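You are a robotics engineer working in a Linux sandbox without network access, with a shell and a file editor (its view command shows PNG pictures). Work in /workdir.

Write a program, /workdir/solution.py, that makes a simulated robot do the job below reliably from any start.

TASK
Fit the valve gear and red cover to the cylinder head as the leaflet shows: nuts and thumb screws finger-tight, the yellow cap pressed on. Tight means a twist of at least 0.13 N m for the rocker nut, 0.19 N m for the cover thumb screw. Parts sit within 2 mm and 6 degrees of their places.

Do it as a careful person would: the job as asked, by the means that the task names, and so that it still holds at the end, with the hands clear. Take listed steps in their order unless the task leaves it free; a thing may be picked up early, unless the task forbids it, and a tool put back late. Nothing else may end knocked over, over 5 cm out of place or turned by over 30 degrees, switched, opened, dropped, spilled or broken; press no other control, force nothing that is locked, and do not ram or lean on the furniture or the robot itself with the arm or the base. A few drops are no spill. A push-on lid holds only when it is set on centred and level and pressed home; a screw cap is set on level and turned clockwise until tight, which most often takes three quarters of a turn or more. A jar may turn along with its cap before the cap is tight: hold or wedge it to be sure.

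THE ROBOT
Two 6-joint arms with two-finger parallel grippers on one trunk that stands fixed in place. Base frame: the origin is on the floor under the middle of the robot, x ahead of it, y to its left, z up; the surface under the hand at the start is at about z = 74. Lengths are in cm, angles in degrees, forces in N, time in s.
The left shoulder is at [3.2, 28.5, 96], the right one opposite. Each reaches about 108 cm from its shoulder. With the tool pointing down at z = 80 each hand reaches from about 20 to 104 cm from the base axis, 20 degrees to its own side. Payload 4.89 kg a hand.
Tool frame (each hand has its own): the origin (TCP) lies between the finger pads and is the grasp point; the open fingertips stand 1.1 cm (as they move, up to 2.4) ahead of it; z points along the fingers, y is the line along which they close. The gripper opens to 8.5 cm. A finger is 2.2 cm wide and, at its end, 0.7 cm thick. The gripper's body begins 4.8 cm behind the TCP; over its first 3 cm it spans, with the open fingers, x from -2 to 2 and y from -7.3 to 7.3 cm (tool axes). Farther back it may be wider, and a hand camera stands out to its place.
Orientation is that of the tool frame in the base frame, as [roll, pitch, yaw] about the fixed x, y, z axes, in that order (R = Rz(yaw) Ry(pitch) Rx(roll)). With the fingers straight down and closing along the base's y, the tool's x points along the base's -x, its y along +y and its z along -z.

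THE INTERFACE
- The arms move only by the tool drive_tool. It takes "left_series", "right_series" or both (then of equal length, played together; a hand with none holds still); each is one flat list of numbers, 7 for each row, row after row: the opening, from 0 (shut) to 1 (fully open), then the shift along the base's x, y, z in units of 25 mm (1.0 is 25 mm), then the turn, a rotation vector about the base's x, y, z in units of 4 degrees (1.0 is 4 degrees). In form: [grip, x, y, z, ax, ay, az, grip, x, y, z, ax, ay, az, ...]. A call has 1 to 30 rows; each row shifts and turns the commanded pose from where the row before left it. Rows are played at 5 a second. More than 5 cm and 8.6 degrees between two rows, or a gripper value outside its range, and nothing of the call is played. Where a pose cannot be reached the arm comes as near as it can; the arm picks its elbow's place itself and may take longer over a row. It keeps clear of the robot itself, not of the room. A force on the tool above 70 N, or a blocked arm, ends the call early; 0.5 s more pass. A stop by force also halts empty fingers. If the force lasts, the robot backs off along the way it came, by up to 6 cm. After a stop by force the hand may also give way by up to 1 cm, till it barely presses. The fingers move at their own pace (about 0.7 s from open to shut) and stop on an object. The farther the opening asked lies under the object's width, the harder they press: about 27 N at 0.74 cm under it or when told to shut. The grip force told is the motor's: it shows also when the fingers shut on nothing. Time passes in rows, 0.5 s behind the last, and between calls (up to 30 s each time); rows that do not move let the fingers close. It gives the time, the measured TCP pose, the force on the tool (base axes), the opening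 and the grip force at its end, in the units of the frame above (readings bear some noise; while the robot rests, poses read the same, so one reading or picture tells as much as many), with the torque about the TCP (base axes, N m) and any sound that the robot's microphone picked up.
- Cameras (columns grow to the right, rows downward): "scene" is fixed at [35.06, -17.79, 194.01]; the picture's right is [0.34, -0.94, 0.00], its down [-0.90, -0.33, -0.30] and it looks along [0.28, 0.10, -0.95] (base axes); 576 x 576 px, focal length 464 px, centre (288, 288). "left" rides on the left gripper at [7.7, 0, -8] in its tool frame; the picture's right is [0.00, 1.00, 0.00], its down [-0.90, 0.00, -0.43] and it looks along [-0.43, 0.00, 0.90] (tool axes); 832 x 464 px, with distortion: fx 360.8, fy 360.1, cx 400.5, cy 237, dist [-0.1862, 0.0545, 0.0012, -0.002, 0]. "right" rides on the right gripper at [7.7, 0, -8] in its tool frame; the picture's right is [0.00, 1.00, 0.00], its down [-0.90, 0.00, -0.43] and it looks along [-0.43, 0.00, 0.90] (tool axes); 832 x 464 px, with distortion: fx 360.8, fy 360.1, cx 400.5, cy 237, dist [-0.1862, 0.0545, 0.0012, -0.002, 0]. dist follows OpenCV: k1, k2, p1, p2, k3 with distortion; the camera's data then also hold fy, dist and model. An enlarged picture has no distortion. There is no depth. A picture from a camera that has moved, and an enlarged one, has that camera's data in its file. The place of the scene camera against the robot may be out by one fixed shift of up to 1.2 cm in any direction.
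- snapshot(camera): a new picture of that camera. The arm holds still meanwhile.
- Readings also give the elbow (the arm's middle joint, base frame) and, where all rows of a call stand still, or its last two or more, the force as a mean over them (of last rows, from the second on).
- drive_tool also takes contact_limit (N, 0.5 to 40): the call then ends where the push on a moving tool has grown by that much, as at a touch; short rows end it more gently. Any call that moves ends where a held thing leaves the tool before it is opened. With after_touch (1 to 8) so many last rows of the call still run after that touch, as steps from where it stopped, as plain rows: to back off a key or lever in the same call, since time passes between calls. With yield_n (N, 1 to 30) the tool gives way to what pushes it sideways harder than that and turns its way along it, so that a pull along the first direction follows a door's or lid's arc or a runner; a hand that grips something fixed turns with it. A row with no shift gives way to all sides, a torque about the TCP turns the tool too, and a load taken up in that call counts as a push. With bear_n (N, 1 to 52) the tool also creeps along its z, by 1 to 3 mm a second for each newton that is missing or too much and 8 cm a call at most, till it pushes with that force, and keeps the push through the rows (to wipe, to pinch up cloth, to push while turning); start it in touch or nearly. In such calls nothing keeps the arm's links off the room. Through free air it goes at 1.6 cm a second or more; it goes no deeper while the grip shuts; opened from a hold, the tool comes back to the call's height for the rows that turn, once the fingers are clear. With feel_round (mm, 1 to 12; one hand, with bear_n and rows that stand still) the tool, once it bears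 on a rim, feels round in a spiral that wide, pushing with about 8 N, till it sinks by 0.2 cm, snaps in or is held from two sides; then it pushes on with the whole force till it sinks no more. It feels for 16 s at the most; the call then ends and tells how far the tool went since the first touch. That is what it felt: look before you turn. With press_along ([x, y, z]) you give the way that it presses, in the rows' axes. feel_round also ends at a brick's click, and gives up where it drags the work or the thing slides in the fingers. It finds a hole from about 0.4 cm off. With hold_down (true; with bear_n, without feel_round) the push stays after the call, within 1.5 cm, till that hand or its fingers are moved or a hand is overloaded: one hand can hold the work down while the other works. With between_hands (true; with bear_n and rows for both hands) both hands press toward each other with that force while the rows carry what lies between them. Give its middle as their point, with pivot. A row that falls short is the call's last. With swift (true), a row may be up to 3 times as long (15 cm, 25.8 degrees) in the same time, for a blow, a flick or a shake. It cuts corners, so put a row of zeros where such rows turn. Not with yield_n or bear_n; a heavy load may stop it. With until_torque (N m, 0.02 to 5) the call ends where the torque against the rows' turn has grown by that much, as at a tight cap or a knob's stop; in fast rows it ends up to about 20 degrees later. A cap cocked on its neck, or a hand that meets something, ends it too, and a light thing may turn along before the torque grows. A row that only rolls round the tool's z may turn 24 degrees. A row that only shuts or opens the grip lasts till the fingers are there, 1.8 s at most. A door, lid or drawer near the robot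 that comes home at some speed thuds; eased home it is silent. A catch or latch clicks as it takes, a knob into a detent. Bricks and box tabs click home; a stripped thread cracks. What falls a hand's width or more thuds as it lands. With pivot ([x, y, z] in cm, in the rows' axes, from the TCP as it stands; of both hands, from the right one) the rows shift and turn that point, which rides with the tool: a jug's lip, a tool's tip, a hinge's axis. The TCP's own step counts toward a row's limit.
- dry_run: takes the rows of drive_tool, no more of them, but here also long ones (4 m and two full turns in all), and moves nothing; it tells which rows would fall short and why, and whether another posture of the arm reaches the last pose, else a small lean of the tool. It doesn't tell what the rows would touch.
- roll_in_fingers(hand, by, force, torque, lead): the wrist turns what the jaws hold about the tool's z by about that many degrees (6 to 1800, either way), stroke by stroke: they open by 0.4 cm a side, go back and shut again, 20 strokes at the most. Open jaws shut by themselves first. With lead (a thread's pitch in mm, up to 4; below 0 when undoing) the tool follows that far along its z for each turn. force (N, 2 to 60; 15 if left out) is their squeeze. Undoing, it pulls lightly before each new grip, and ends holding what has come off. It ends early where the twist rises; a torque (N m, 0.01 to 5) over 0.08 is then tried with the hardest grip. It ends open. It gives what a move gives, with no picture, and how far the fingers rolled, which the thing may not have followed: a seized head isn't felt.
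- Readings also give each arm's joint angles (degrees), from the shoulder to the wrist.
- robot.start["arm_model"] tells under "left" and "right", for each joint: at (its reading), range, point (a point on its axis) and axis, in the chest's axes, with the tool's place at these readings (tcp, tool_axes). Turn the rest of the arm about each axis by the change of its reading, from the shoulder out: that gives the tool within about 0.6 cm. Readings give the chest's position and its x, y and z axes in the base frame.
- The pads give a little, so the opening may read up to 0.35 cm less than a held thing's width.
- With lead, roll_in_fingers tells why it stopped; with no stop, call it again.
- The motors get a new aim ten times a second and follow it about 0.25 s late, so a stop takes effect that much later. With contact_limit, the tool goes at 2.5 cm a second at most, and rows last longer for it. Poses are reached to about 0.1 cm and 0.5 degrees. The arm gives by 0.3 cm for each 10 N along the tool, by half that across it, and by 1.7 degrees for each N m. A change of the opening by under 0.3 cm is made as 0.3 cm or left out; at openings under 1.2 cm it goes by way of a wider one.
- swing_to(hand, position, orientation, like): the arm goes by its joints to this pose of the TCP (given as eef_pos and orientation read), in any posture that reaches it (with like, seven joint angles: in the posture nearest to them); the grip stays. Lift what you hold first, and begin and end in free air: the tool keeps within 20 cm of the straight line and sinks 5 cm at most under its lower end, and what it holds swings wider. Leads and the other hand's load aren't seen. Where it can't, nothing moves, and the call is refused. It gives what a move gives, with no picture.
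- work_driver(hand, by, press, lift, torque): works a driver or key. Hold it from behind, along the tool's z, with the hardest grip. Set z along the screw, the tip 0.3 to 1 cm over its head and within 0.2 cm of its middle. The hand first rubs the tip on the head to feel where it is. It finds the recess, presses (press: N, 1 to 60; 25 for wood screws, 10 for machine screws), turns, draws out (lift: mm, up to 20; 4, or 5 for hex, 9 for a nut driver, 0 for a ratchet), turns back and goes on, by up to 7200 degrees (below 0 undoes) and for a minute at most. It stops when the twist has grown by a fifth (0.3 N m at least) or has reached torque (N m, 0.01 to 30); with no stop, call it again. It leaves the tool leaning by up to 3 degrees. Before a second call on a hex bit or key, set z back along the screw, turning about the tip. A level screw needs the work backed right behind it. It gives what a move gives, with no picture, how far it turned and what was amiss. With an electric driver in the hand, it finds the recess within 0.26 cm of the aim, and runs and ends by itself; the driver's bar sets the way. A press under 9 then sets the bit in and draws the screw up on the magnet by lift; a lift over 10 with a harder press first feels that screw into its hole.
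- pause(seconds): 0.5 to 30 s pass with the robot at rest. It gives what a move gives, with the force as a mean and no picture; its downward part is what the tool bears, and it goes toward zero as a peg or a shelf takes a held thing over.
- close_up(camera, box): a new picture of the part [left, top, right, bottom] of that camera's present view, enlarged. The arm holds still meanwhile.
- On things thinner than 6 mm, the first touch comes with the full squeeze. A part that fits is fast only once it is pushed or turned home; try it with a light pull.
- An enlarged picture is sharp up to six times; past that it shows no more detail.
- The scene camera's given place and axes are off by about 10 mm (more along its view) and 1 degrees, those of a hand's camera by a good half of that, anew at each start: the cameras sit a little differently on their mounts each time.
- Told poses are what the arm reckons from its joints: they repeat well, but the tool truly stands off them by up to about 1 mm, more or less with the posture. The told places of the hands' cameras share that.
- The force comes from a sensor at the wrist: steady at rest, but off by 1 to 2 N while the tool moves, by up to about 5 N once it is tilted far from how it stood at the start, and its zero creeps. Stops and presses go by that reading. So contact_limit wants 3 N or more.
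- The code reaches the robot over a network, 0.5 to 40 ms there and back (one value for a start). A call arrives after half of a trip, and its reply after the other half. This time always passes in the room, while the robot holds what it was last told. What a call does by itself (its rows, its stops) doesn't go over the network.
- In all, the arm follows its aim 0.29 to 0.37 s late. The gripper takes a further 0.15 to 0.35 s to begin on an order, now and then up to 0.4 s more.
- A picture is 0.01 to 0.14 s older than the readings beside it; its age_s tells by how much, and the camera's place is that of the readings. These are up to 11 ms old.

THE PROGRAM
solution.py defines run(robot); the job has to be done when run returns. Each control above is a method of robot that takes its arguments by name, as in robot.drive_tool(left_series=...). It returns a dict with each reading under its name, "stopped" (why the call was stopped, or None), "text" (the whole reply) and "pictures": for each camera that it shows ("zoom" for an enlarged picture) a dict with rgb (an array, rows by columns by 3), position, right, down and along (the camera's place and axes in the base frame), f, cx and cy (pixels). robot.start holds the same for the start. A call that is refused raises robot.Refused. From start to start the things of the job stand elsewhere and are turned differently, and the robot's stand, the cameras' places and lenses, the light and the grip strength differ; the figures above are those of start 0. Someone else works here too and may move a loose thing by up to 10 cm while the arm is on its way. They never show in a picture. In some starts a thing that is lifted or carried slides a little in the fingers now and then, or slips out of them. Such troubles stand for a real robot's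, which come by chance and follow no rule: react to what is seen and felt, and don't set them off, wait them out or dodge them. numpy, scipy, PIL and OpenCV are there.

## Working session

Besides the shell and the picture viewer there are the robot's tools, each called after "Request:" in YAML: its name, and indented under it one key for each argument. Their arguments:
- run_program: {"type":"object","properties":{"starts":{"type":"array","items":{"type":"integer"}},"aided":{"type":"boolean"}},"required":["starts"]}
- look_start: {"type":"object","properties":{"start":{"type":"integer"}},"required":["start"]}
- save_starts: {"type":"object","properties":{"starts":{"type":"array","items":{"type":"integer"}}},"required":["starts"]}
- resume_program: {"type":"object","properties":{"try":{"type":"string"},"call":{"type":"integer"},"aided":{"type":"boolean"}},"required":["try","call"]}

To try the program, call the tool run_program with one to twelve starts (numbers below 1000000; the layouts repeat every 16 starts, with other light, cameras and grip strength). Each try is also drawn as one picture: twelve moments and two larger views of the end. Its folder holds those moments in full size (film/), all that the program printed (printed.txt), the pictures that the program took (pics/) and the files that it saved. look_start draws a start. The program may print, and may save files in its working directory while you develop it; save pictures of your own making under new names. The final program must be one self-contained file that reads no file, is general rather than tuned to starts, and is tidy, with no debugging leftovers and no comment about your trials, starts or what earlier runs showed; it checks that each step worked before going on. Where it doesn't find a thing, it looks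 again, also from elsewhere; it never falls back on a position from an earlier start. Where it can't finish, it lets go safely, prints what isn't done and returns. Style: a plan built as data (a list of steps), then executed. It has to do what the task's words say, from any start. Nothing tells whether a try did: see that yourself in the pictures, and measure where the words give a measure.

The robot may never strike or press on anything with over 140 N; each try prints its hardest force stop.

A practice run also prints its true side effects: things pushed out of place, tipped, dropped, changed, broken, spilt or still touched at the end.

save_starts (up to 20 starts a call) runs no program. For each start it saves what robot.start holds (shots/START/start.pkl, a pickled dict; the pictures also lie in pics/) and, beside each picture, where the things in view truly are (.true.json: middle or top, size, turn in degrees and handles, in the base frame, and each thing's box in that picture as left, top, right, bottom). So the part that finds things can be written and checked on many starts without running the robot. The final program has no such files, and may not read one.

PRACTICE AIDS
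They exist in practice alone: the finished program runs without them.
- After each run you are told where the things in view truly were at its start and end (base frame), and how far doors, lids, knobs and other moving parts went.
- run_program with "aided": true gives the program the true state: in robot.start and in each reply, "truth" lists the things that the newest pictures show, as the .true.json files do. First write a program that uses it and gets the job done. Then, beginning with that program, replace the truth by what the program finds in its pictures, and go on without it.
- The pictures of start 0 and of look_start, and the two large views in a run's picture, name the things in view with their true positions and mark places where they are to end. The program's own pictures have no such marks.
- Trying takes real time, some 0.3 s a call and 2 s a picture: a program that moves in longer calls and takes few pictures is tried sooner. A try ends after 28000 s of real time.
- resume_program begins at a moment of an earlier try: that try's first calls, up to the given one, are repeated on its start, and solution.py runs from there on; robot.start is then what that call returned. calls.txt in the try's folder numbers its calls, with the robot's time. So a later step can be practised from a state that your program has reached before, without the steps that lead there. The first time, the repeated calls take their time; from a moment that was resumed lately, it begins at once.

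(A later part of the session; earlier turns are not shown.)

Request:
run_program:
  starts: [100,101,102,103,104,105,106,107,108,109]

```text
start 100: the program ran to its end; ended at 2159 s after 633 calls; force stops 0; side effects: none; picture: runs/028_start100/film.png
truly, at the start (base frame, cm): pushrod middle [73.0, 46.0, 78.2], turned -90.0 degrees; rocker arm middle [66.7, 29.9, 74.7], turned 177.0 degrees; pivot collar middle [52.2, 30.8, 74.5], turned 111.0 degrees; pushrod middle [73.0, 42.0, 78.2], turned -90.0 degrees; rocker arm middle [49.5, 6.2, 74.7], turned 69.0 degrees; pivot collar middle [74.0, 17.8, 74.5], turned -29.0 degrees; pushrod middle [73.0, 38.0, 78.2], turned -90.0 degrees; rocker arm middle [74.8, 8.5, 74.7], turned -170.0 degrees; pivot collar middle [50.5, 17.0, 74.5], turned 90.0 degrees; pushrod middle [73.0, 34.0, 78.2], turned -90.0 degrees; rocker arm middle [47.4, 43.0, 74.7], turned -151.0 degrees; pivot collar middle [58.3, 26.7, 74.5], turned 124.0 degrees; rocker cover middle [68.9, -26.6, 78.9], turned -100.0 degrees; rocker nut middle [51.4, -35.3, 74.7], turned 77.0 degrees; rocker nut middle [54.4, -19.7, 74.7], turned -140.0 degrees; rocker nut middle [43.3, -16.0, 74.7], turned -160.0 degrees
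truly, at the end (base frame, cm): pushrod middle [59.2, 14.1, 79.0], turned -105.0 degrees; rocker arm middle [62.1, 9.4, 83.0], turned -90.0 degrees; pivot collar middle [61.6, 14.2, 84.3], turned 111.0 degrees; pushrod middle [59.2, 9.4, 79.0], turned -91.0 degrees; rocker arm middle [62.2, -0.2, 83.0], turned -90.0 degrees; pivot collar middle [61.6, 4.5, 84.3], turned -54.0 degrees; pushrod middle [59.2, 4.6, 79.0], turned -90.0 degrees; rocker arm middle [62.1, 4.6, 83.0], turned -92.0 degrees; pivot collar middle [61.6, -0.2, 84.3], turned 60.0 degrees; pushrod middle [59.2, -0.2, 79.0], turned -90.0 degrees; rocker arm middle [62.2, 14.1, 83.0], turned -90.0 degrees; pivot collar middle [61.6, 9.4, 84.3], turned 93.0 degrees; rocker cover middle [62.0, 7.0, 84.7], turned -90.0 degrees; cover thumb screw middle [62.0, 16.6, 84.6], turned 130.0 degrees; cover thumb screw middle [62.0, -2.6, 84.6], turned 106.0 degrees; filler cap middle [62.0, 7.0, 89.4], turned 0.0 degrees
<v43 thumb screw [86. 36. 75.] t82 1.16> (survey c130 v43 lacks ) [0][1][2][3][4][5][6][7][8][9][10][11][12][13][14][15][16][17][18][19][20]  slide thumb screw 159 [-0.02  0.02 -0.01] [-0.2 -2.2  1.2]
[21]All parts are fitted.

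start 101: the program ran to its end; ended at 2762 s after 1046 calls; force stops 0; side effects: none; picture: runs/028_start101/film.png
truly, at the start (base frame, cm): pushrod middle [68.0, 31.0, 78.2], turned -90.0 degrees; rocker arm middle [78.8, 28.6, 74.7], turned 146.0 degrees; pivot collar middle [62.0, 34.4, 74.5], turned 51.0 degrees; pushrod middle [68.0, 27.0, 78.2], turned -90.0 degrees; rocker arm middle [40.1, 11.0, 74.7], turned -78.0 degrees; pivot collar middle [48.1, 11.1, 74.5], turned 171.0 degrees; pushrod middle [68.0, 23.0, 78.2], turned -90.0 degrees; rocker arm middle [49.5, 36.4, 74.7], turned 33.0 degrees; pivot collar middle [46.3, -4.4, 74.5], turned 135.0 degrees; pushrod middle [68.0, 19.0, 78.2], turned -90.0 degrees; rocker arm middle [43.8, 26.3, 74.7], turned -12.0 degrees; pivot collar middle [38.6, 35.3, 74.5], turned -138.0 degrees; rocker cover middle [63.2, -46.5, 78.9], turned 4.0 degrees; rocker nut middle [68.3, -4.1, 74.7], turned -23.0 degrees; rocker nut middle [45.3, 5.5, 74.7], turned -11.0 degrees; rocker nut middle [45.7, -22.7, 74.7], turned 18.0 degrees
truly, at the end (base frame, cm): pushrod middle [54.2, -5.7, 79.0], turned -90.0 degrees; rocker arm middle [78.8, 28.6, 74.7], turned 146.0 degrees; pivot collar middle [62.0, 34.4, 74.5], turned 51.0 degrees; pushrod middle [54.2, -10.4, 79.0], turned -90.0 degrees; rocker arm middle [40.1, 11.0, 74.7], turned -78.0 degrees; pivot collar middle [48.1, 11.1, 74.5], turned 171.0 degrees; pushrod middle [22.4, -3.2, 5.0], turned -36.0 degrees; rocker arm middle [46.9, 35.9, 74.7], turned 13.0 degrees; pivot collar middle [46.3, -4.4, 74.5], turned 135.0 degrees; pushrod middle [54.2, -15.2, 79.0], turned -90.0 degrees; rocker arm middle [55.5, 29.6, 74.7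], turned 28.0 degrees; pivot collar middle [38.6, 35.3, 74.5], turned -138.0 degrees; rocker cover middle [63.2, -46.5, 78.9], turned 4.0 degrees; rocker nut middle [68.3, -4.1, 74.7], turned -23.0 degrees; rocker nut middle [45.3, 5.5, 74.7], turned -11.0 degrees; rocker nut middle [45.7, -22.7, 74.7], turned 18.0 degrees
<v44 thumb screw [ 67. -10.  75.] t82 1.18> (survey c134 v44 lacks ) [0][1]Trying again: the pushrod slipped out of the left hand.
<v74 thumb screw [ 67. -10.  75.] t82 1.12> (survey c234 v74 lacks ) [2][3]Trying again: a pushrod lies a little elsewhere.
Trying again: the fingers did not close on the pushrod.
<v116 pushrod [ 75. -47.  79.] t39 0.85> <v119 pushrod [ 68. -40.  78.] t51 0.71> <v122 pushrod [ 72. -40.  76.] t72 0.66> <v125 pushrod [ 65. -40.  78.] t50 0.68> <v133 pushrod [52. -4. 80.] t87 0.58> (survey c434 v133 lacks ) Trying again: there is no way to take a pushrod.
<v153 pushrod [61. 16. 76.] t71 0.71> <v156 pushrod [ 75. -46.  79.] t42 0.68> <v159 pushrod [ 58. -41.  78.] t50 0.68> <v162 pushrod [ 66. -40.  77.] t63 0.59> <v165 pushrod [ 68. -40.  78.] t52 0.69> (survey c552 v173 lacks ) Trying again: a pushrod lies a little elsewhere.
Trying again: the fingers did not close on the pushrod.
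<v197 pushrod [52. 35. 74.] t99 0.75> <v200 pushrod [ 61. -41.  78.] t52 0.70> <v203 pushrod [ 64. -40.  79.] t43 0.68> (survey c679 v215 lacks ) Trying again: the fingers did not close on the pushrod.
<v238 pushrod [44. 23. 74.] t90 0.74> <v241 pushrod [ 68. -40.  78.] t52 0.66> <v244 pushrod [ 59. -41.  77.] t64 0.61> <v248 pushrod [49. 39. 74.] t90 0.65> <v260 pushrod [53. -4. 80.] t88 0.56> (survey c815 v260 lacks ) Trying again: a pushrod lies a little elsewhere.
Trying again: the fingers touched something on their way to a pushrod.
<v286 pushrod [ 75. -47.  79.] t41 0.67> <v290 pushrod [48. 38. 75.] t81 0.82> <v293 pushrod [ 65. -40.  78.] t52 0.67> <v296 pushrod [49. 38. 74.] t90 0.75> <v304 pushrod [52. -4. 80.] t88 0.58> (survey c955 v304 lacks ) Trying again: the fingers did not close on the pushrod.
<v326 pushrod [ 69. -40.  78.] t51 0.66> <v330 pushrod [59. 20. 74.] t90 0.98> (survey c1039 v330 lacks ) Trying again: a pushrod is not where it was.
Stopped: the pushrod took too many tries. Not fitted: pushrod, rocker, rocker, rocker, rocker, collar, collar, collar, collar, nut, nut, nut, nut, cover, thumb screw, thumb screw, cap.

start 102: the program ran to its end; ended at 2385 s after 694 calls; force stops 1, the hardest at 70 N; side effects: none; picture: runs/028_start102/film.png
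truly, at the start (base frame, cm): pushrod middle [70.7, 28.8, 78.2], turned -86.0 degrees; rocker arm middle [53.9, 32.9, 74.7], turned 76.0 degrees; pivot collar middle [66.3, 38.4, 74.5], turned 166.0 degrees; pushrod middle [71.0, 24.8, 78.2], turned -86.0 degrees; rocker arm middle [61.4, 17.2, 74.7], turned -108.0 degrees; pivot collar middle [43.4, -9.7, 74.5], turned 47.0 degrees; pushrod middle [71.3, 20.8, 78.2], turned -86.0 degrees; rocker arm middle [77.5, -9.0, 74.7], turned -157.0 degrees; pivot collar middle [51.3, -4.6, 74.5], turned 14.0 degrees; pushrod middle [71.6, 16.8, 78.2], turned -86.0 degrees; rocker arm middle [50.7, 17.5, 74.7], turned -2.0 degrees; pivot collar middle [72.1, -4.1, 74.5], turned 7.0 degrees; rocker cover middle [64.3, -36.0, 78.9], turned 1.0 degrees; rocker nut middle [54.1, 10.6, 74.7], turned 54.0 degrees; rocker nut middle [78.6, -30.4, 74.7], turned -132.0 degrees; rocker nut middle [49.9, -34.8, 74.7], turned -101.0 degrees
truly, at the end (base frame, cm): pushrod middle [59.2, -0.9, 79.0], turned -82.0 degrees; rocker arm middle [62.2, -0.8, 83.0], turned -90.0 degrees; pivot collar middle [61.6, -0.8, 84.3], turned 128.0 degrees; pushrod middle [59.2, -5.6, 79.0], turned -90.0 degrees; rocker arm middle [62.1, -10.4, 83.0], turned -91.0 degrees; pushrod middle [59.2, -10.4, 79.0], turned -89.0 degrees; rocker arm middle [62.2, -15.2, 83.0], turned -90.0 degrees; pivot collar middle [61.6, -15.3, 84.3], turned 14.0 degrees; pushrod middle [59.2, -15.2, 79.0], turned -90.0 degrees; rocker arm middle [62.2, -5.7, 83.0], turned -90.0 degrees; pivot collar middle [61.6, -10.4, 84.3], turned -127.0 degrees; rocker cover middle [62.0, -8.0, 84.7], turned 90.0 degrees; rocker nut middle [61.6, -10.4, 85.5], turned 40.0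 degrees; rocker nut middle [61.6, -5.6, 85.5], turned 41.0 degrees; rocker nut middle [61.6, -15.2, 85.5], turned -22.0 degrees; cover thumb screw middle [62.0, 1.6, 84.6], turned 108.0 degrees
<v41 thumb screw [93. 25. 75.] t82 1.14> (survey c125 v41 lacks ) [0][1][2][3]  slide pushrod 65 [ 0.01 -0.01  0.01] [  0.4 -15.1   0.1]
  slide pushrod 68 [0.02 0.01 0.01] [-0.4 16.1 -0. ]
[4][5][6][7][8][9][10][11][12][13][14][15][16][17][18][19][20][21]All parts are fitted.

start 103: the program ran to its end; ended at 2432 s after 770 calls; force stops 0; side effects: none; picture: runs/028_start103/film.png
truly, at the start (base frame, cm): pushrod middle [67.3, 28.3, 78.2], turned -93.0 degrees; rocker arm middle [79.2, 29.0, 74.7], turned -160.0 degrees; pivot collar middle [39.1, 1.1, 74.5], turned 152.0 degrees; pushrod middle [67.1, 24.3, 78.2], turned -93.0 degrees; rocker arm middle [81.5, 19.6, 74.7], turned -39.0 degrees; pivot collar middle [46.3, -7.6, 74.5], turned -97.0 degrees; pushrod middle [66.9, 20.3, 78.2], turned -93.0 degrees; rocker arm middle [52.6, 31.9, 74.7], turned -88.0 degrees; pivot collar middle [60.0, 22.5, 74.5], turned 150.0 degrees; pushrod middle [66.7, 16.3, 78.2], turned -93.0 degrees; rocker arm middle [53.3, 23.6, 74.7], turned 30.0 degrees; pivot collar middle [46.8, 10.8, 74.5], turned 14.0 degrees; rocker cover middle [72.9, -44.4, 78.9], turned 51.0 degrees; rocker nut middle [63.2, -26.0, 74.7], turned 156.0 degrees; rocker nut middle [43.0, -12.5, 74.7], turned -27.0 degrees; rocker nut middle [42.5, -43.6, 74.7], turned -55.0 degrees
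truly, at the end (base frame, cm): pushrod middle [54.2, -0.8, 79.0], turned -90.0 degrees; rocker arm middle [57.1, -5.6, 83.0], turned -89.0 degrees; pushrod middle [54.2, -5.6, 79.0], turned -90.0 degrees; rocker arm middle [57.2, -0.9, 83.0], turned -91.0 degrees; pushrod middle [54.2, -10.5, 79.0], turned -90.0 degrees; rocker arm middle [57.2, -10.4, 83.0], turned -91.0 degrees; pivot collar middle [56.6, -0.9, 84.3], turned 127.0 degrees; pushrod middle [54.2, -15.2, 79.0], turned -135.0 degrees; rocker arm middle [57.2, -15.3, 83.0], turned -91.0 degrees; rocker cover middle [57.1, -8.0, 84.7], turned 90.0 degrees; cover thumb screw middle [57.0, -17.6, 84.6], turned 147.0 degrees; cover thumb screw middle [57.0, 1.6, 84.6], turned 135.0 degrees; filler cap middle [57.1, -8.0, 89.4], turned -99.0 degrees; red plug middle [43.0, -61.5, 74.8], turned 0.0 degrees; red plug middle [47.7, -61.0, 74.8], turned 0.0 degrees; axle nut middle [49.5, 58.0, 74.6], turned -90.0 degrees
(survey c124 v40 lacks ) [0][1][2][3][4][5][6][7][8][9][10][11][12][13][14][15][16]  slide thumb screw 147 [ 0.26 -0.01  0.04] [-0.2  6.  -0.9]
[17][18][19][20]  slide thumb screw 164 [-0.11  0.02 -0.01] [-0.3 -4.3 -0.4]
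  slide thumb screw 168 [-0.36 -0.01  0.03] [-0.4  0.5  0.5]
Trying again: the thumb screw cannot be fitted as it is held.
  slide thumb screw 170 [-0.33 -0.04 -0.02] [-0.1  2.2  0.1]
(survey c703 v187 lacks ) [21]All parts are fitted.

start 104: the program ran to its end; ended at 2398 s after 699 calls; force stops 0; side effects: none; picture: runs/028_start104/film.png
truly, at the start (base frame, cm): pushrod middle [75.8, 34.8, 78.2], turned -84.0 degrees; rocker arm middle [81.6, 3.8, 74.7], turned 166.0 degrees; pivot collar middle [53.3, 4.6, 74.5], turned -126.0 degrees; pushrod middle [76.2, 30.9, 78.2], turned -84.0 degrees; rocker arm middle [50.1, -8.8, 74.7], turned 138.0 degrees; pivot collar middle [67.7, 22.3, 74.5], turned 91.0 degrees; pushrod middle [76.6, 26.9, 78.2], turned -84.0 degrees; rocker arm middle [60.0, 24.3, 74.7], turned 37.0 degrees; pivot collar middle [90.6, 37.7, 74.5], turned 160.0 degrees; pushrod middle [77.0, 22.9, 78.2], turned -84.0 degrees; rocker arm middle [49.3, 25.8, 74.7], turned 119.0 degrees; pivot collar middle [61.9, 34.4, 74.5], turned 68.0 degrees; rocker cover middle [78.7, -39.2, 78.9], turned 107.0 degrees; rocker nut middle [62.6, -46.2, 74.7], turned 145.0 degrees; rocker nut middle [56.6, -49.0, 74.7], turned 77.0 degrees; rocker nut middle [52.1, -22.7, 74.7], turned -72.0 degrees
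truly, at the end (base frame, cm): pushrod middle [64.2, 4.2, 79.0], turned -90.0 degrees; rocker arm middle [67.1, -5.4, 83.0], turned -90.0 degrees; pivot collar middle [66.6, -10.3, 84.3], turned -111.0 degrees; pushrod middle [64.2, -0.6, 79.0], turned -90.0 degrees; rocker arm middle [67.2, -10.3, 83.0], turned -90.0 degrees; pivot collar middle [66.6, -5.5, 84.3], turned 61.0 degrees; pushrod middle [64.2, -5.5, 79.0], turned -90.0 degrees; rocker arm middle [67.2, -0.6, 83.0], turned -90.0 degrees; pivot collar middle [66.6, 4.2, 84.3], turned 129.0 degrees; pushrod middle [64.2, -10.2, 79.0], turned -90.0 degrees; rocker arm middle [67.1, 4.1, 83.0], turned -90.0 degrees; pivot collar middle [66.6, -0.6, 84.3], turned 38.0 degrees; rocker cover middle [67.0, -3.0, 84.7], turned 90.0 degrees; rocker nut middle [66.6, -5.4, 85.5], turned -84.0 degrees; rocker nut middle [66.6, -10.2, 85.5], turned -81.0 degrees; cover thumb screw middle [67.0, 6.6, 84.6], turned 124.0 degrees
<v51 thumb screw [61. -2. 82.] t27 1.11> (survey c154 v51 lacks ) [0][1][2][3][4][5][6][7][8][9][10][11][12][13][14][15][16][17][18][19][20][21]All parts are fitted.

start 105: the program ran to its end; ended at 2404 s after 773 calls; force stops 0; side effects: none; picture: runs/028_start105/film.png
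truly, at the start (base frame, cm): rocker arm middle [56.6, 35.1, 74.7], turned 114.0 degrees; pivot collar middle [63.3, 28.5, 74.5], turned 131.0 degrees; pushrod middle [76.5, 35.1, 78.2], turned -90.0 degrees; rocker arm middle [81.7, 5.1, 74.7], turned 1.0 degrees; pivot collar middle [67.9, 27.4, 74.5], turned 21.0 degrees; pushrod middle [76.5, 31.1, 78.2], turned -90.0 degrees; rocker arm middle [55.0, 16.1, 74.7], turned 103.0 degrees; pivot collar middle [54.0, 9.5, 74.5], turned 150.0 degrees; pushrod middle [76.5, 27.1, 78.2], turned -90.0 degrees; rocker arm middle [55.4, -5.0, 74.7], turned 145.0 degrees; pivot collar middle [83.3, 12.8, 74.5], turned 100.0 degrees; rocker cover middle [77.3, -31.0, 78.9], turned 151.0 degrees; rocker nut middle [59.1, -12.3, 74.7], turned 39.0 degrees; rocker nut middle [49.6, -9.1, 74.7], turned -19.0 degrees; rocker nut middle [81.1, -1.7, 74.7], turned 148.0 degrees; rocker nut middle [58.8, -38.7, 74.7], turned 27.0 degrees
truly, at the end (base frame, cm): rocker arm middle [67.2, 4.5, 83.0], turned -89.0 degrees; pivot collar middle [66.6, 9.2, 84.3], turned 100.0 degrees; rocker arm middle [67.2, -5.2, 83.0], turned -90.0 degrees; pivot collar middle [66.6, 4.5, 84.3], turned -8.0 degrees; pushrod middle [64.2, -0.4, 79.0], turned -90.0 degrees; rocker arm middle [67.2, -0.4, 83.0], turned -90.0 degrees; pivot collar middle [66.6, -5.2, 84.3], turned 127.0 degrees; pushrod middle [64.2, -5.2, 79.0], turned -90.0 degrees; rocker arm middle [67.1, 9.2, 83.0], turned -90.0 degrees; pivot collar middle [66.6, -0.4, 84.3], turned 82.0 degrees; rocker cover middle [67.0, 2.0, 84.7], turned 90.0 degrees; rocker nut middle [66.6, -5.2, 85.5], turned 41.0 degrees; rocker nut middle [66.6, 4.4, 85.5], turned -19.0 degrees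; rocker nut middle [66.6, -0.4, 85.5], turned 160.0 degrees; rocker nut middle [66.6, 9.2, 85.5], turned 40.0 degrees; cover thumb screw middle [67.0, 11.6, 84.6], turned 153.0 degrees
(survey c121 v39 lacks ) [0][1][2][3][4][5][6]  slide rocker 82 [ 0.04  0.   -0.04] [-0.  -3.5 -3.5]
[7][8][9][10][11][12][13][14][15][16]Trying again: the fingers did not close on the thumb screw.
<v166 thumb screw [76.  1. 75.] t82 1.14> (survey c600 v166 lacks )   slide thumb screw 169 [ 0.08 -0.05 -0.01] [-0.5  2.6  1. ]
[17][18][19][20]  slide thumb screw 186 [ 0.09 -0.   -0.01] [-0.2 -4.6  1.2]
[21]All parts are fitted.

start 106: the program ran to its end; ended at 2427 s after 772 calls; force stops 0; side effects: none; picture: runs/028_start106/film.png
truly, at the start (base frame, cm): pushrod middle [83.4, 33.7, 78.2], turned -93.0 degrees; rocker arm middle [67.2, 12.2, 74.7], turned 87.0 degrees; pivot collar middle [53.2, 5.9, 74.5], turned 22.0 degrees; pushrod middle [83.2, 29.7, 78.2], turned -93.0 degrees; rocker arm middle [58.3, 25.9, 74.7], turned 103.0 degrees; pivot collar middle [67.1, 22.4, 74.5], turned -95.0 degrees; pushrod middle [83.0, 25.7, 78.2], turned -93.0 degrees; rocker arm middle [87.2, -16.9, 74.7], turned 39.0 degrees; pivot collar middle [76.1, 21.7, 74.5], turned 51.0 degrees; pushrod middle [82.8, 21.7, 78.2], turned -93.0 degrees; rocker arm middle [103.8, 21.4, 74.7], turned -51.0 degrees; pivot collar middle [84.2, -4.9, 74.5], turned 27.0 degrees; rocker cover middle [83.1, -39.2, 78.9], turned 169.0 degrees; rocker nut middle [62.1, -22.7, 74.7], turned 48.0 degrees; rocker nut middle [57.9, -29.2, 74.7], turned -34.0 degrees; rocker nut middle [63.9, -32.3, 74.7], turned 111.0 degrees
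truly, at the end (base frame, cm): pushrod middle [69.2, -0.9, 79.0], turned -90.0 degrees; rocker arm middle [72.2, -10.4, 83.0], turned -90.0 degrees; pivot collar middle [71.6, -10.5, 84.3], turned 21.0 degrees; pushrod middle [69.2, -5.6, 79.0], turned -90.0 degrees; rocker arm middle [72.2, -5.6, 83.0], turned -90.0 degrees; pivot collar middle [71.6, -0.8, 84.3], turned -125.0 degrees; pushrod middle [69.2, -10.5, 79.0], turned -90.0 degrees; rocker arm middle [72.2, -15.2, 83.0], turned -89.0 degrees; pivot collar middle [71.6, -5.6, 84.3], turned 21.0 degrees; pushrod middle [69.2, -15.2, 79.0], turned -90.0 degrees; rocker arm middle [72.1, -0.9, 83.0], turned -90.0 degrees; rocker cover middle [72.0, -8.0, 84.7], turned -90.0 degrees; rocker nut middle [71.6, -15.2, 85.5], turned 41.0 degrees; rocker nut middle [71.6, -5.6, 85.5], turned -21.0 degrees; rocker nut middle [71.6, -0.8, 85.5], turned 99.0 degrees; rocker nut middle [71.6, -10.4, 85.5], turned -140.0 degrees
(survey c116 v35 lacks ) [0][1][2][3][4][5][6][7][8][9][10][11][12][13][14][15][16]  slide thumb screw 142 [-0.19 -0.02  0.01] [ 0.1  4.3 -0.8]
[17][18][19][20]Trying again: a thumb screw lies a little elsewhere.
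Trying again: a thumb screw lies a little elsewhere.
Trying again: a thumb screw lies a little elsewhere.
Trying again: a thumb screw is not where it was.
<v180 thumb screw [64. 32. 75.] t82 1.12> (survey c705 v180 lacks ) [21]All parts are fitted.

start 107: the program ran to its end; ended at 3646 s after 1167 calls; force stops 0; side effects: none; picture: runs/028_start107/film.png
truly, at the start (base frame, cm): pushrod middle [86.5, 35.3, 78.2], turned -95.0 degrees; rocker arm middle [64.7, 19.7, 74.7], turned 41.0 degrees; pivot collar middle [94.6, 37.4, 74.5], turned 169.0 degrees; pushrod middle [86.1, 31.4, 78.2], turned -95.0 degrees; rocker arm middle [56.2, 4.1, 74.7], turned -91.0 degrees; pivot collar middle [78.2, 14.4, 74.5], turned -117.0 degrees; pushrod middle [85.7, 27.4, 78.2], turned -95.0 degrees; rocker arm middle [88.4, 3.9, 74.7], turned 37.0 degrees; pivot collar middle [72.6, 24.9, 74.5], turned -48.0 degrees; pushrod middle [85.4, 23.4, 78.2], turned -95.0 degrees; rocker arm middle [54.5, -3.7, 74.7], turned -128.0 degrees; pivot collar middle [62.4, 33.6, 74.5], turned -35.0 degrees; rocker cover middle [84.4, -42.0, 78.9], turned 4.0 degrees; rocker nut middle [83.8, -17.6, 74.7], turned -137.0 degrees; rocker nut middle [62.3, -41.5, 74.7], turned 14.0 degrees; rocker nut middle [53.1, -32.8, 74.7], turned -22.0 degrees
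truly, at the end (base frame, cm): pushrod middle [69.2, 4.1, 79.0], turned -105.0 degrees; rocker arm middle [72.2, -0.6, 83.0], turned -90.0 degrees; pivot collar middle [71.6, 4.2, 84.3], turned 138.0 degrees; pushrod middle [69.2, -0.6, 79.0], turned -90.0 degrees; rocker arm middle [72.2, -5.4, 83.0], turned -89.0 degrees; pivot collar middle [71.6, -10.3, 84.3], turned 172.0 degrees; pushrod middle [69.2, -5.4, 79.0], turned -91.0 degrees; pivot collar middle [71.6, -5.4, 84.3], turned -78.0 degrees; pushrod middle [69.2, -10.2, 79.0], turned -135.0 degrees; rocker arm middle [72.2, -10.3, 83.0], turned -91.0 degrees; pivot collar middle [71.6, -0.7, 84.3], turned -64.0 degrees; rocker cover middle [72.0, -3.0, 84.7], turned 90.0 degrees; rocker nut middle [71.6, -10.2, 85.5], turned -141.0 degrees; rocker nut middle [71.6, -5.4, 85.5], turned 160.0 degrees; cover thumb screw middle [72.0, 6.6, 84.6], turned 151.0 degrees; cover thumb screw middle [72.0, -12.6, 84.6], turned 150.0 degrees
<v42 rocker [89.  3. 75.] t0 1.04> <v44 thumb screw [88. -4. 78.] t64 0.69> (survey c159 v52 lacks ) [0]  slide pushrod 55 [-0. -0. -0.] [ 0.  5. -0.]
Trying again: the pushrod does not go into its place.
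<v86 thumb screw [88. -4. 78.] t64 0.75> (survey c317 v98 lacks ) [1][2][3][4][5]Trying again: the rocker slipped out of the right hand.
<v149 rocker [89.  3. 75.] t0 1.04> <v151 thumb screw [87. -3. 77.] t73 0.77> (survey c534 v159 lacks ) [6][7]Trying again: the rocker slipped out of the left hand.
(survey c645 v190 lacks ) [8]Trying again: the collar slipped out of the left hand.
<v213 thumb screw [88. -4. 78.] t66 0.78> (survey c735 v217 lacks ) [9][10][11][12][13][14][15][16]Trying again: the fingers did not close on the thumb screw.
(survey c1001 v285 lacks ) [17][18][19][20]  slide thumb screw 309 [ 0.21 -0.01  0.01] [-0.2 -5.8  0.1]
[21]All parts are fitted.

start 108: the program ran to its end; ended at 505 s after 277 calls; force stops 8, the hardest at 348 N; side effects: pushrod3 is still touched; pressed on green bench with the arm or base; pressed on twin head with the arm or base; picture: runs/028_start108/film.png
truly, at the start (base frame, cm): pushrod middle [86.8, 38.4, 78.2], turned -86.0 degrees; rocker arm middle [65.9, 25.9, 74.7], turned 60.0 degrees; pivot collar middle [60.7, 18.2, 74.5], turned -91.0 degrees; pushrod middle [87.1, 34.4, 78.2], turned -86.0 degrees; rocker arm middle [85.1, 7.4, 74.7], turned 6.0 degrees; pivot collar middle [51.9, 13.7, 74.5], turned -95.0 degrees; pushrod middle [87.4, 30.4, 78.2], turned -86.0 degrees; rocker arm middle [68.2, 39.3, 74.7], turned -19.0 degrees; pivot collar middle [55.1, -7.1, 74.5], turned -79.0 degrees; pushrod middle [87.7, 26.4, 78.2], turned -86.0 degrees; rocker arm middle [79.7, 17.5, 74.7], turned 16.0 degrees; pivot collar middle [66.0, 19.8, 74.5], turned 82.0 degrees; rocker cover middle [81.5, -32.9, 78.9], turned 89.0 degrees; rocker nut middle [69.5, -39.4, 74.7], turned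 153.0 degrees; rocker nut middle [54.6, -39.5, 74.7], turned 80.0 degrees; rocker nut middle [70.7, -32.9, 74.7], turned 178.0 degrees
truly, at the end (base frame, cm): pushrod middle [58.2, -23.5, 74.4], turned -73.0 degrees; rocker arm middle [65.9, 25.9, 74.7], turned 60.0 degrees; pivot collar middle [60.7, 18.2, 74.5], turned -91.0 degrees; pushrod middle [69.2, -0.6, 79.0], turned -90.0 degrees; rocker arm middle [85.1, 7.4, 74.7], turned 6.0 degrees; pivot collar middle [51.9, 13.7, 74.5], turned -95.0 degrees; pushrod middle [69.2, -5.4, 79.0], turned -90.0 degrees; rocker arm middle [68.2, 39.3, 74.7], turned -19.0 degrees; pivot collar middle [55.1, -7.1, 74.5], turned -79.0 degrees; pushrod middle [69.2, -10.2, 79.0], turned -84.0 degrees; rocker arm middle [79.7, 17.5, 74.7], turned 16.0 degrees; pivot collar middle [66.0, 19.8, 74.5], turned 82.0 degrees; rocker cover middle [81.5, -32.9, 78.9], turned 89.0 degrees; rocker nut middle [69.5, -39.4, 74.7], turned 153.0 degrees; rocker nut middle [54.6, -39.5, 74.7], turned 80.0 degrees; rocker nut middle [70.7, -32.9, 74.7], turned 178.0 degrees
(survey c114 v37 lacks ) [0][1][2][3]  slide pushrod 61 [0.01 0.01 0.  ] [ -0.2 -12.6  -0. ]
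  slide pushrod 67 [ 0.01 -0.01  0.01] [ 0.5 16.   0. ]
Trying again: the pushrod does not go into its place.
  slide pushrod 70 [-0.    0.01 -0.  ] [ 0.1 -5.3 -0. ]
Trying again: the left arm finds no clear way.
Trying again: the left arm finds no clear way.
Trying again: the left arm finds no clear way.
Trying again: the left arm finds no clear way.
Trying again: the left arm finds no clear way.
Trying again: the left arm did not get through (stopped in row 1 (left hand): the force on the tool passed its limit at 210 N (the readings are from after the stop); the commanded pose is now the measured one).
Trying again: the left arm finds no clear way.
Trying again: the left arm finds no clear way.
Trying again: the left arm finds no clear way.
Trying again: the left arm finds no clear way.
Trying again: the left arm finds no clear way.
Trying again: the left arm finds no clear way.
Trying again: the left arm finds no clear way.
Stopped: the pushrod took too many tries. Not fitted: pushrod, rocker, rocker, rocker, rocker, collar, collar, collar, collar, nut, nut, nut, nut, cover, thumb screw, thumb screw, cap.

start 109: the program ran to its end; ended at 2454 s after 743 calls; force stops 0; side effects: none; picture: runs/028_start109/film.png
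truly, at the start (base frame, cm): pushrod middle [78.0, 31.0, 78.2], turned -90.0 degrees; rocker arm middle [64.9, 30.4, 74.7], turned 112.0 degrees; pivot collar middle [53.9, 20.9, 74.5], turned -173.0 degrees; pushrod middle [78.0, 27.0, 78.2], turned -90.0 degrees; rocker arm middle [53.0, 1.3, 74.7], turned -175.0 degrees; pivot collar middle [65.0, 24.6, 74.5], turned -57.0 degrees; pushrod middle [78.0, 23.0, 78.2], turned -90.0 degrees; rocker arm middle [88.3, 21.2, 74.7], turned -132.0 degrees; pivot collar middle [47.1, 7.8, 74.5], turned 149.0 degrees; pushrod middle [78.0, 19.0, 78.2], turned -90.0 degrees; rocker arm middle [59.4, 14.2, 74.7], turned 99.0 degrees; pivot collar middle [54.5, -11.5, 74.5], turned 151.0 degrees; rocker cover middle [78.7, -47.7, 78.9], turned -165.0 degrees; rocker nut middle [88.4, -30.5, 74.7], turned 52.0 degrees; rocker nut middle [56.4, -20.1, 74.7], turned -110.0 degrees; rocker nut middle [55.5, -41.9, 74.7], turned -140.0 degrees
truly, at the end (base frame, cm): rocker arm middle [67.2, -0.9, 83.0], turned -90.0 degrees; pivot collar middle [66.6, -5.7, 84.3], turned 172.0 degrees; pushrod middle [64.2, -5.6, 79.0], turned -90.0 degrees; rocker arm middle [67.2, -15.2, 83.0], turned -89.0 degrees; pivot collar middle [66.6, -0.9, 84.3], turned -88.0 degrees; pushrod middle [64.2, -10.4, 79.0], turned -90.0 degrees; rocker arm middle [67.2, -5.6, 83.0], turned -91.0 degrees; pivot collar middle [66.6, -10.5, 84.3], turned 143.0 degrees; pushrod middle [64.2, -15.3, 79.0], turned -90.0 degrees; rocker arm middle [67.1, -10.5, 83.0], turned -90.0 degrees; pivot collar middle [66.6, -15.2, 84.3], turned 136.0 degrees; rocker cover middle [67.0, -8.1, 84.7], turned -90.0 degrees; rocker nut middle [66.6, -5.6, 85.5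], turned 40.0 degrees; rocker nut middle [66.6, -15.2, 85.5], turned -140.0 degrees; rocker nut middle [66.6, -0.8, 85.5], turned -140.0 degrees; rocker nut middle [66.6, -10.4, 85.5], turned 100.0 degrees
<v43 thumb screw [78. -6. 75.] t82 1.21> (survey c140 v43 lacks ) [0][1][2][3]  slide pushrod 67 [ 0.01 -0.02  0.  ] [  0.7 -15.1   0.1]
  slide pushrod 70 [0.02 0.01 0.02] [-0.4 16.4 -0. ]
[4][5][6][7]Trying again: a rocker is not where it was.
<v114 thumb screw [78. -6. 75.] t82 1.19> (survey c387 v114 lacks ) [8][9][10][11][12][13][14][15][16][17][18][19][20][21]All parts are fitted.
```

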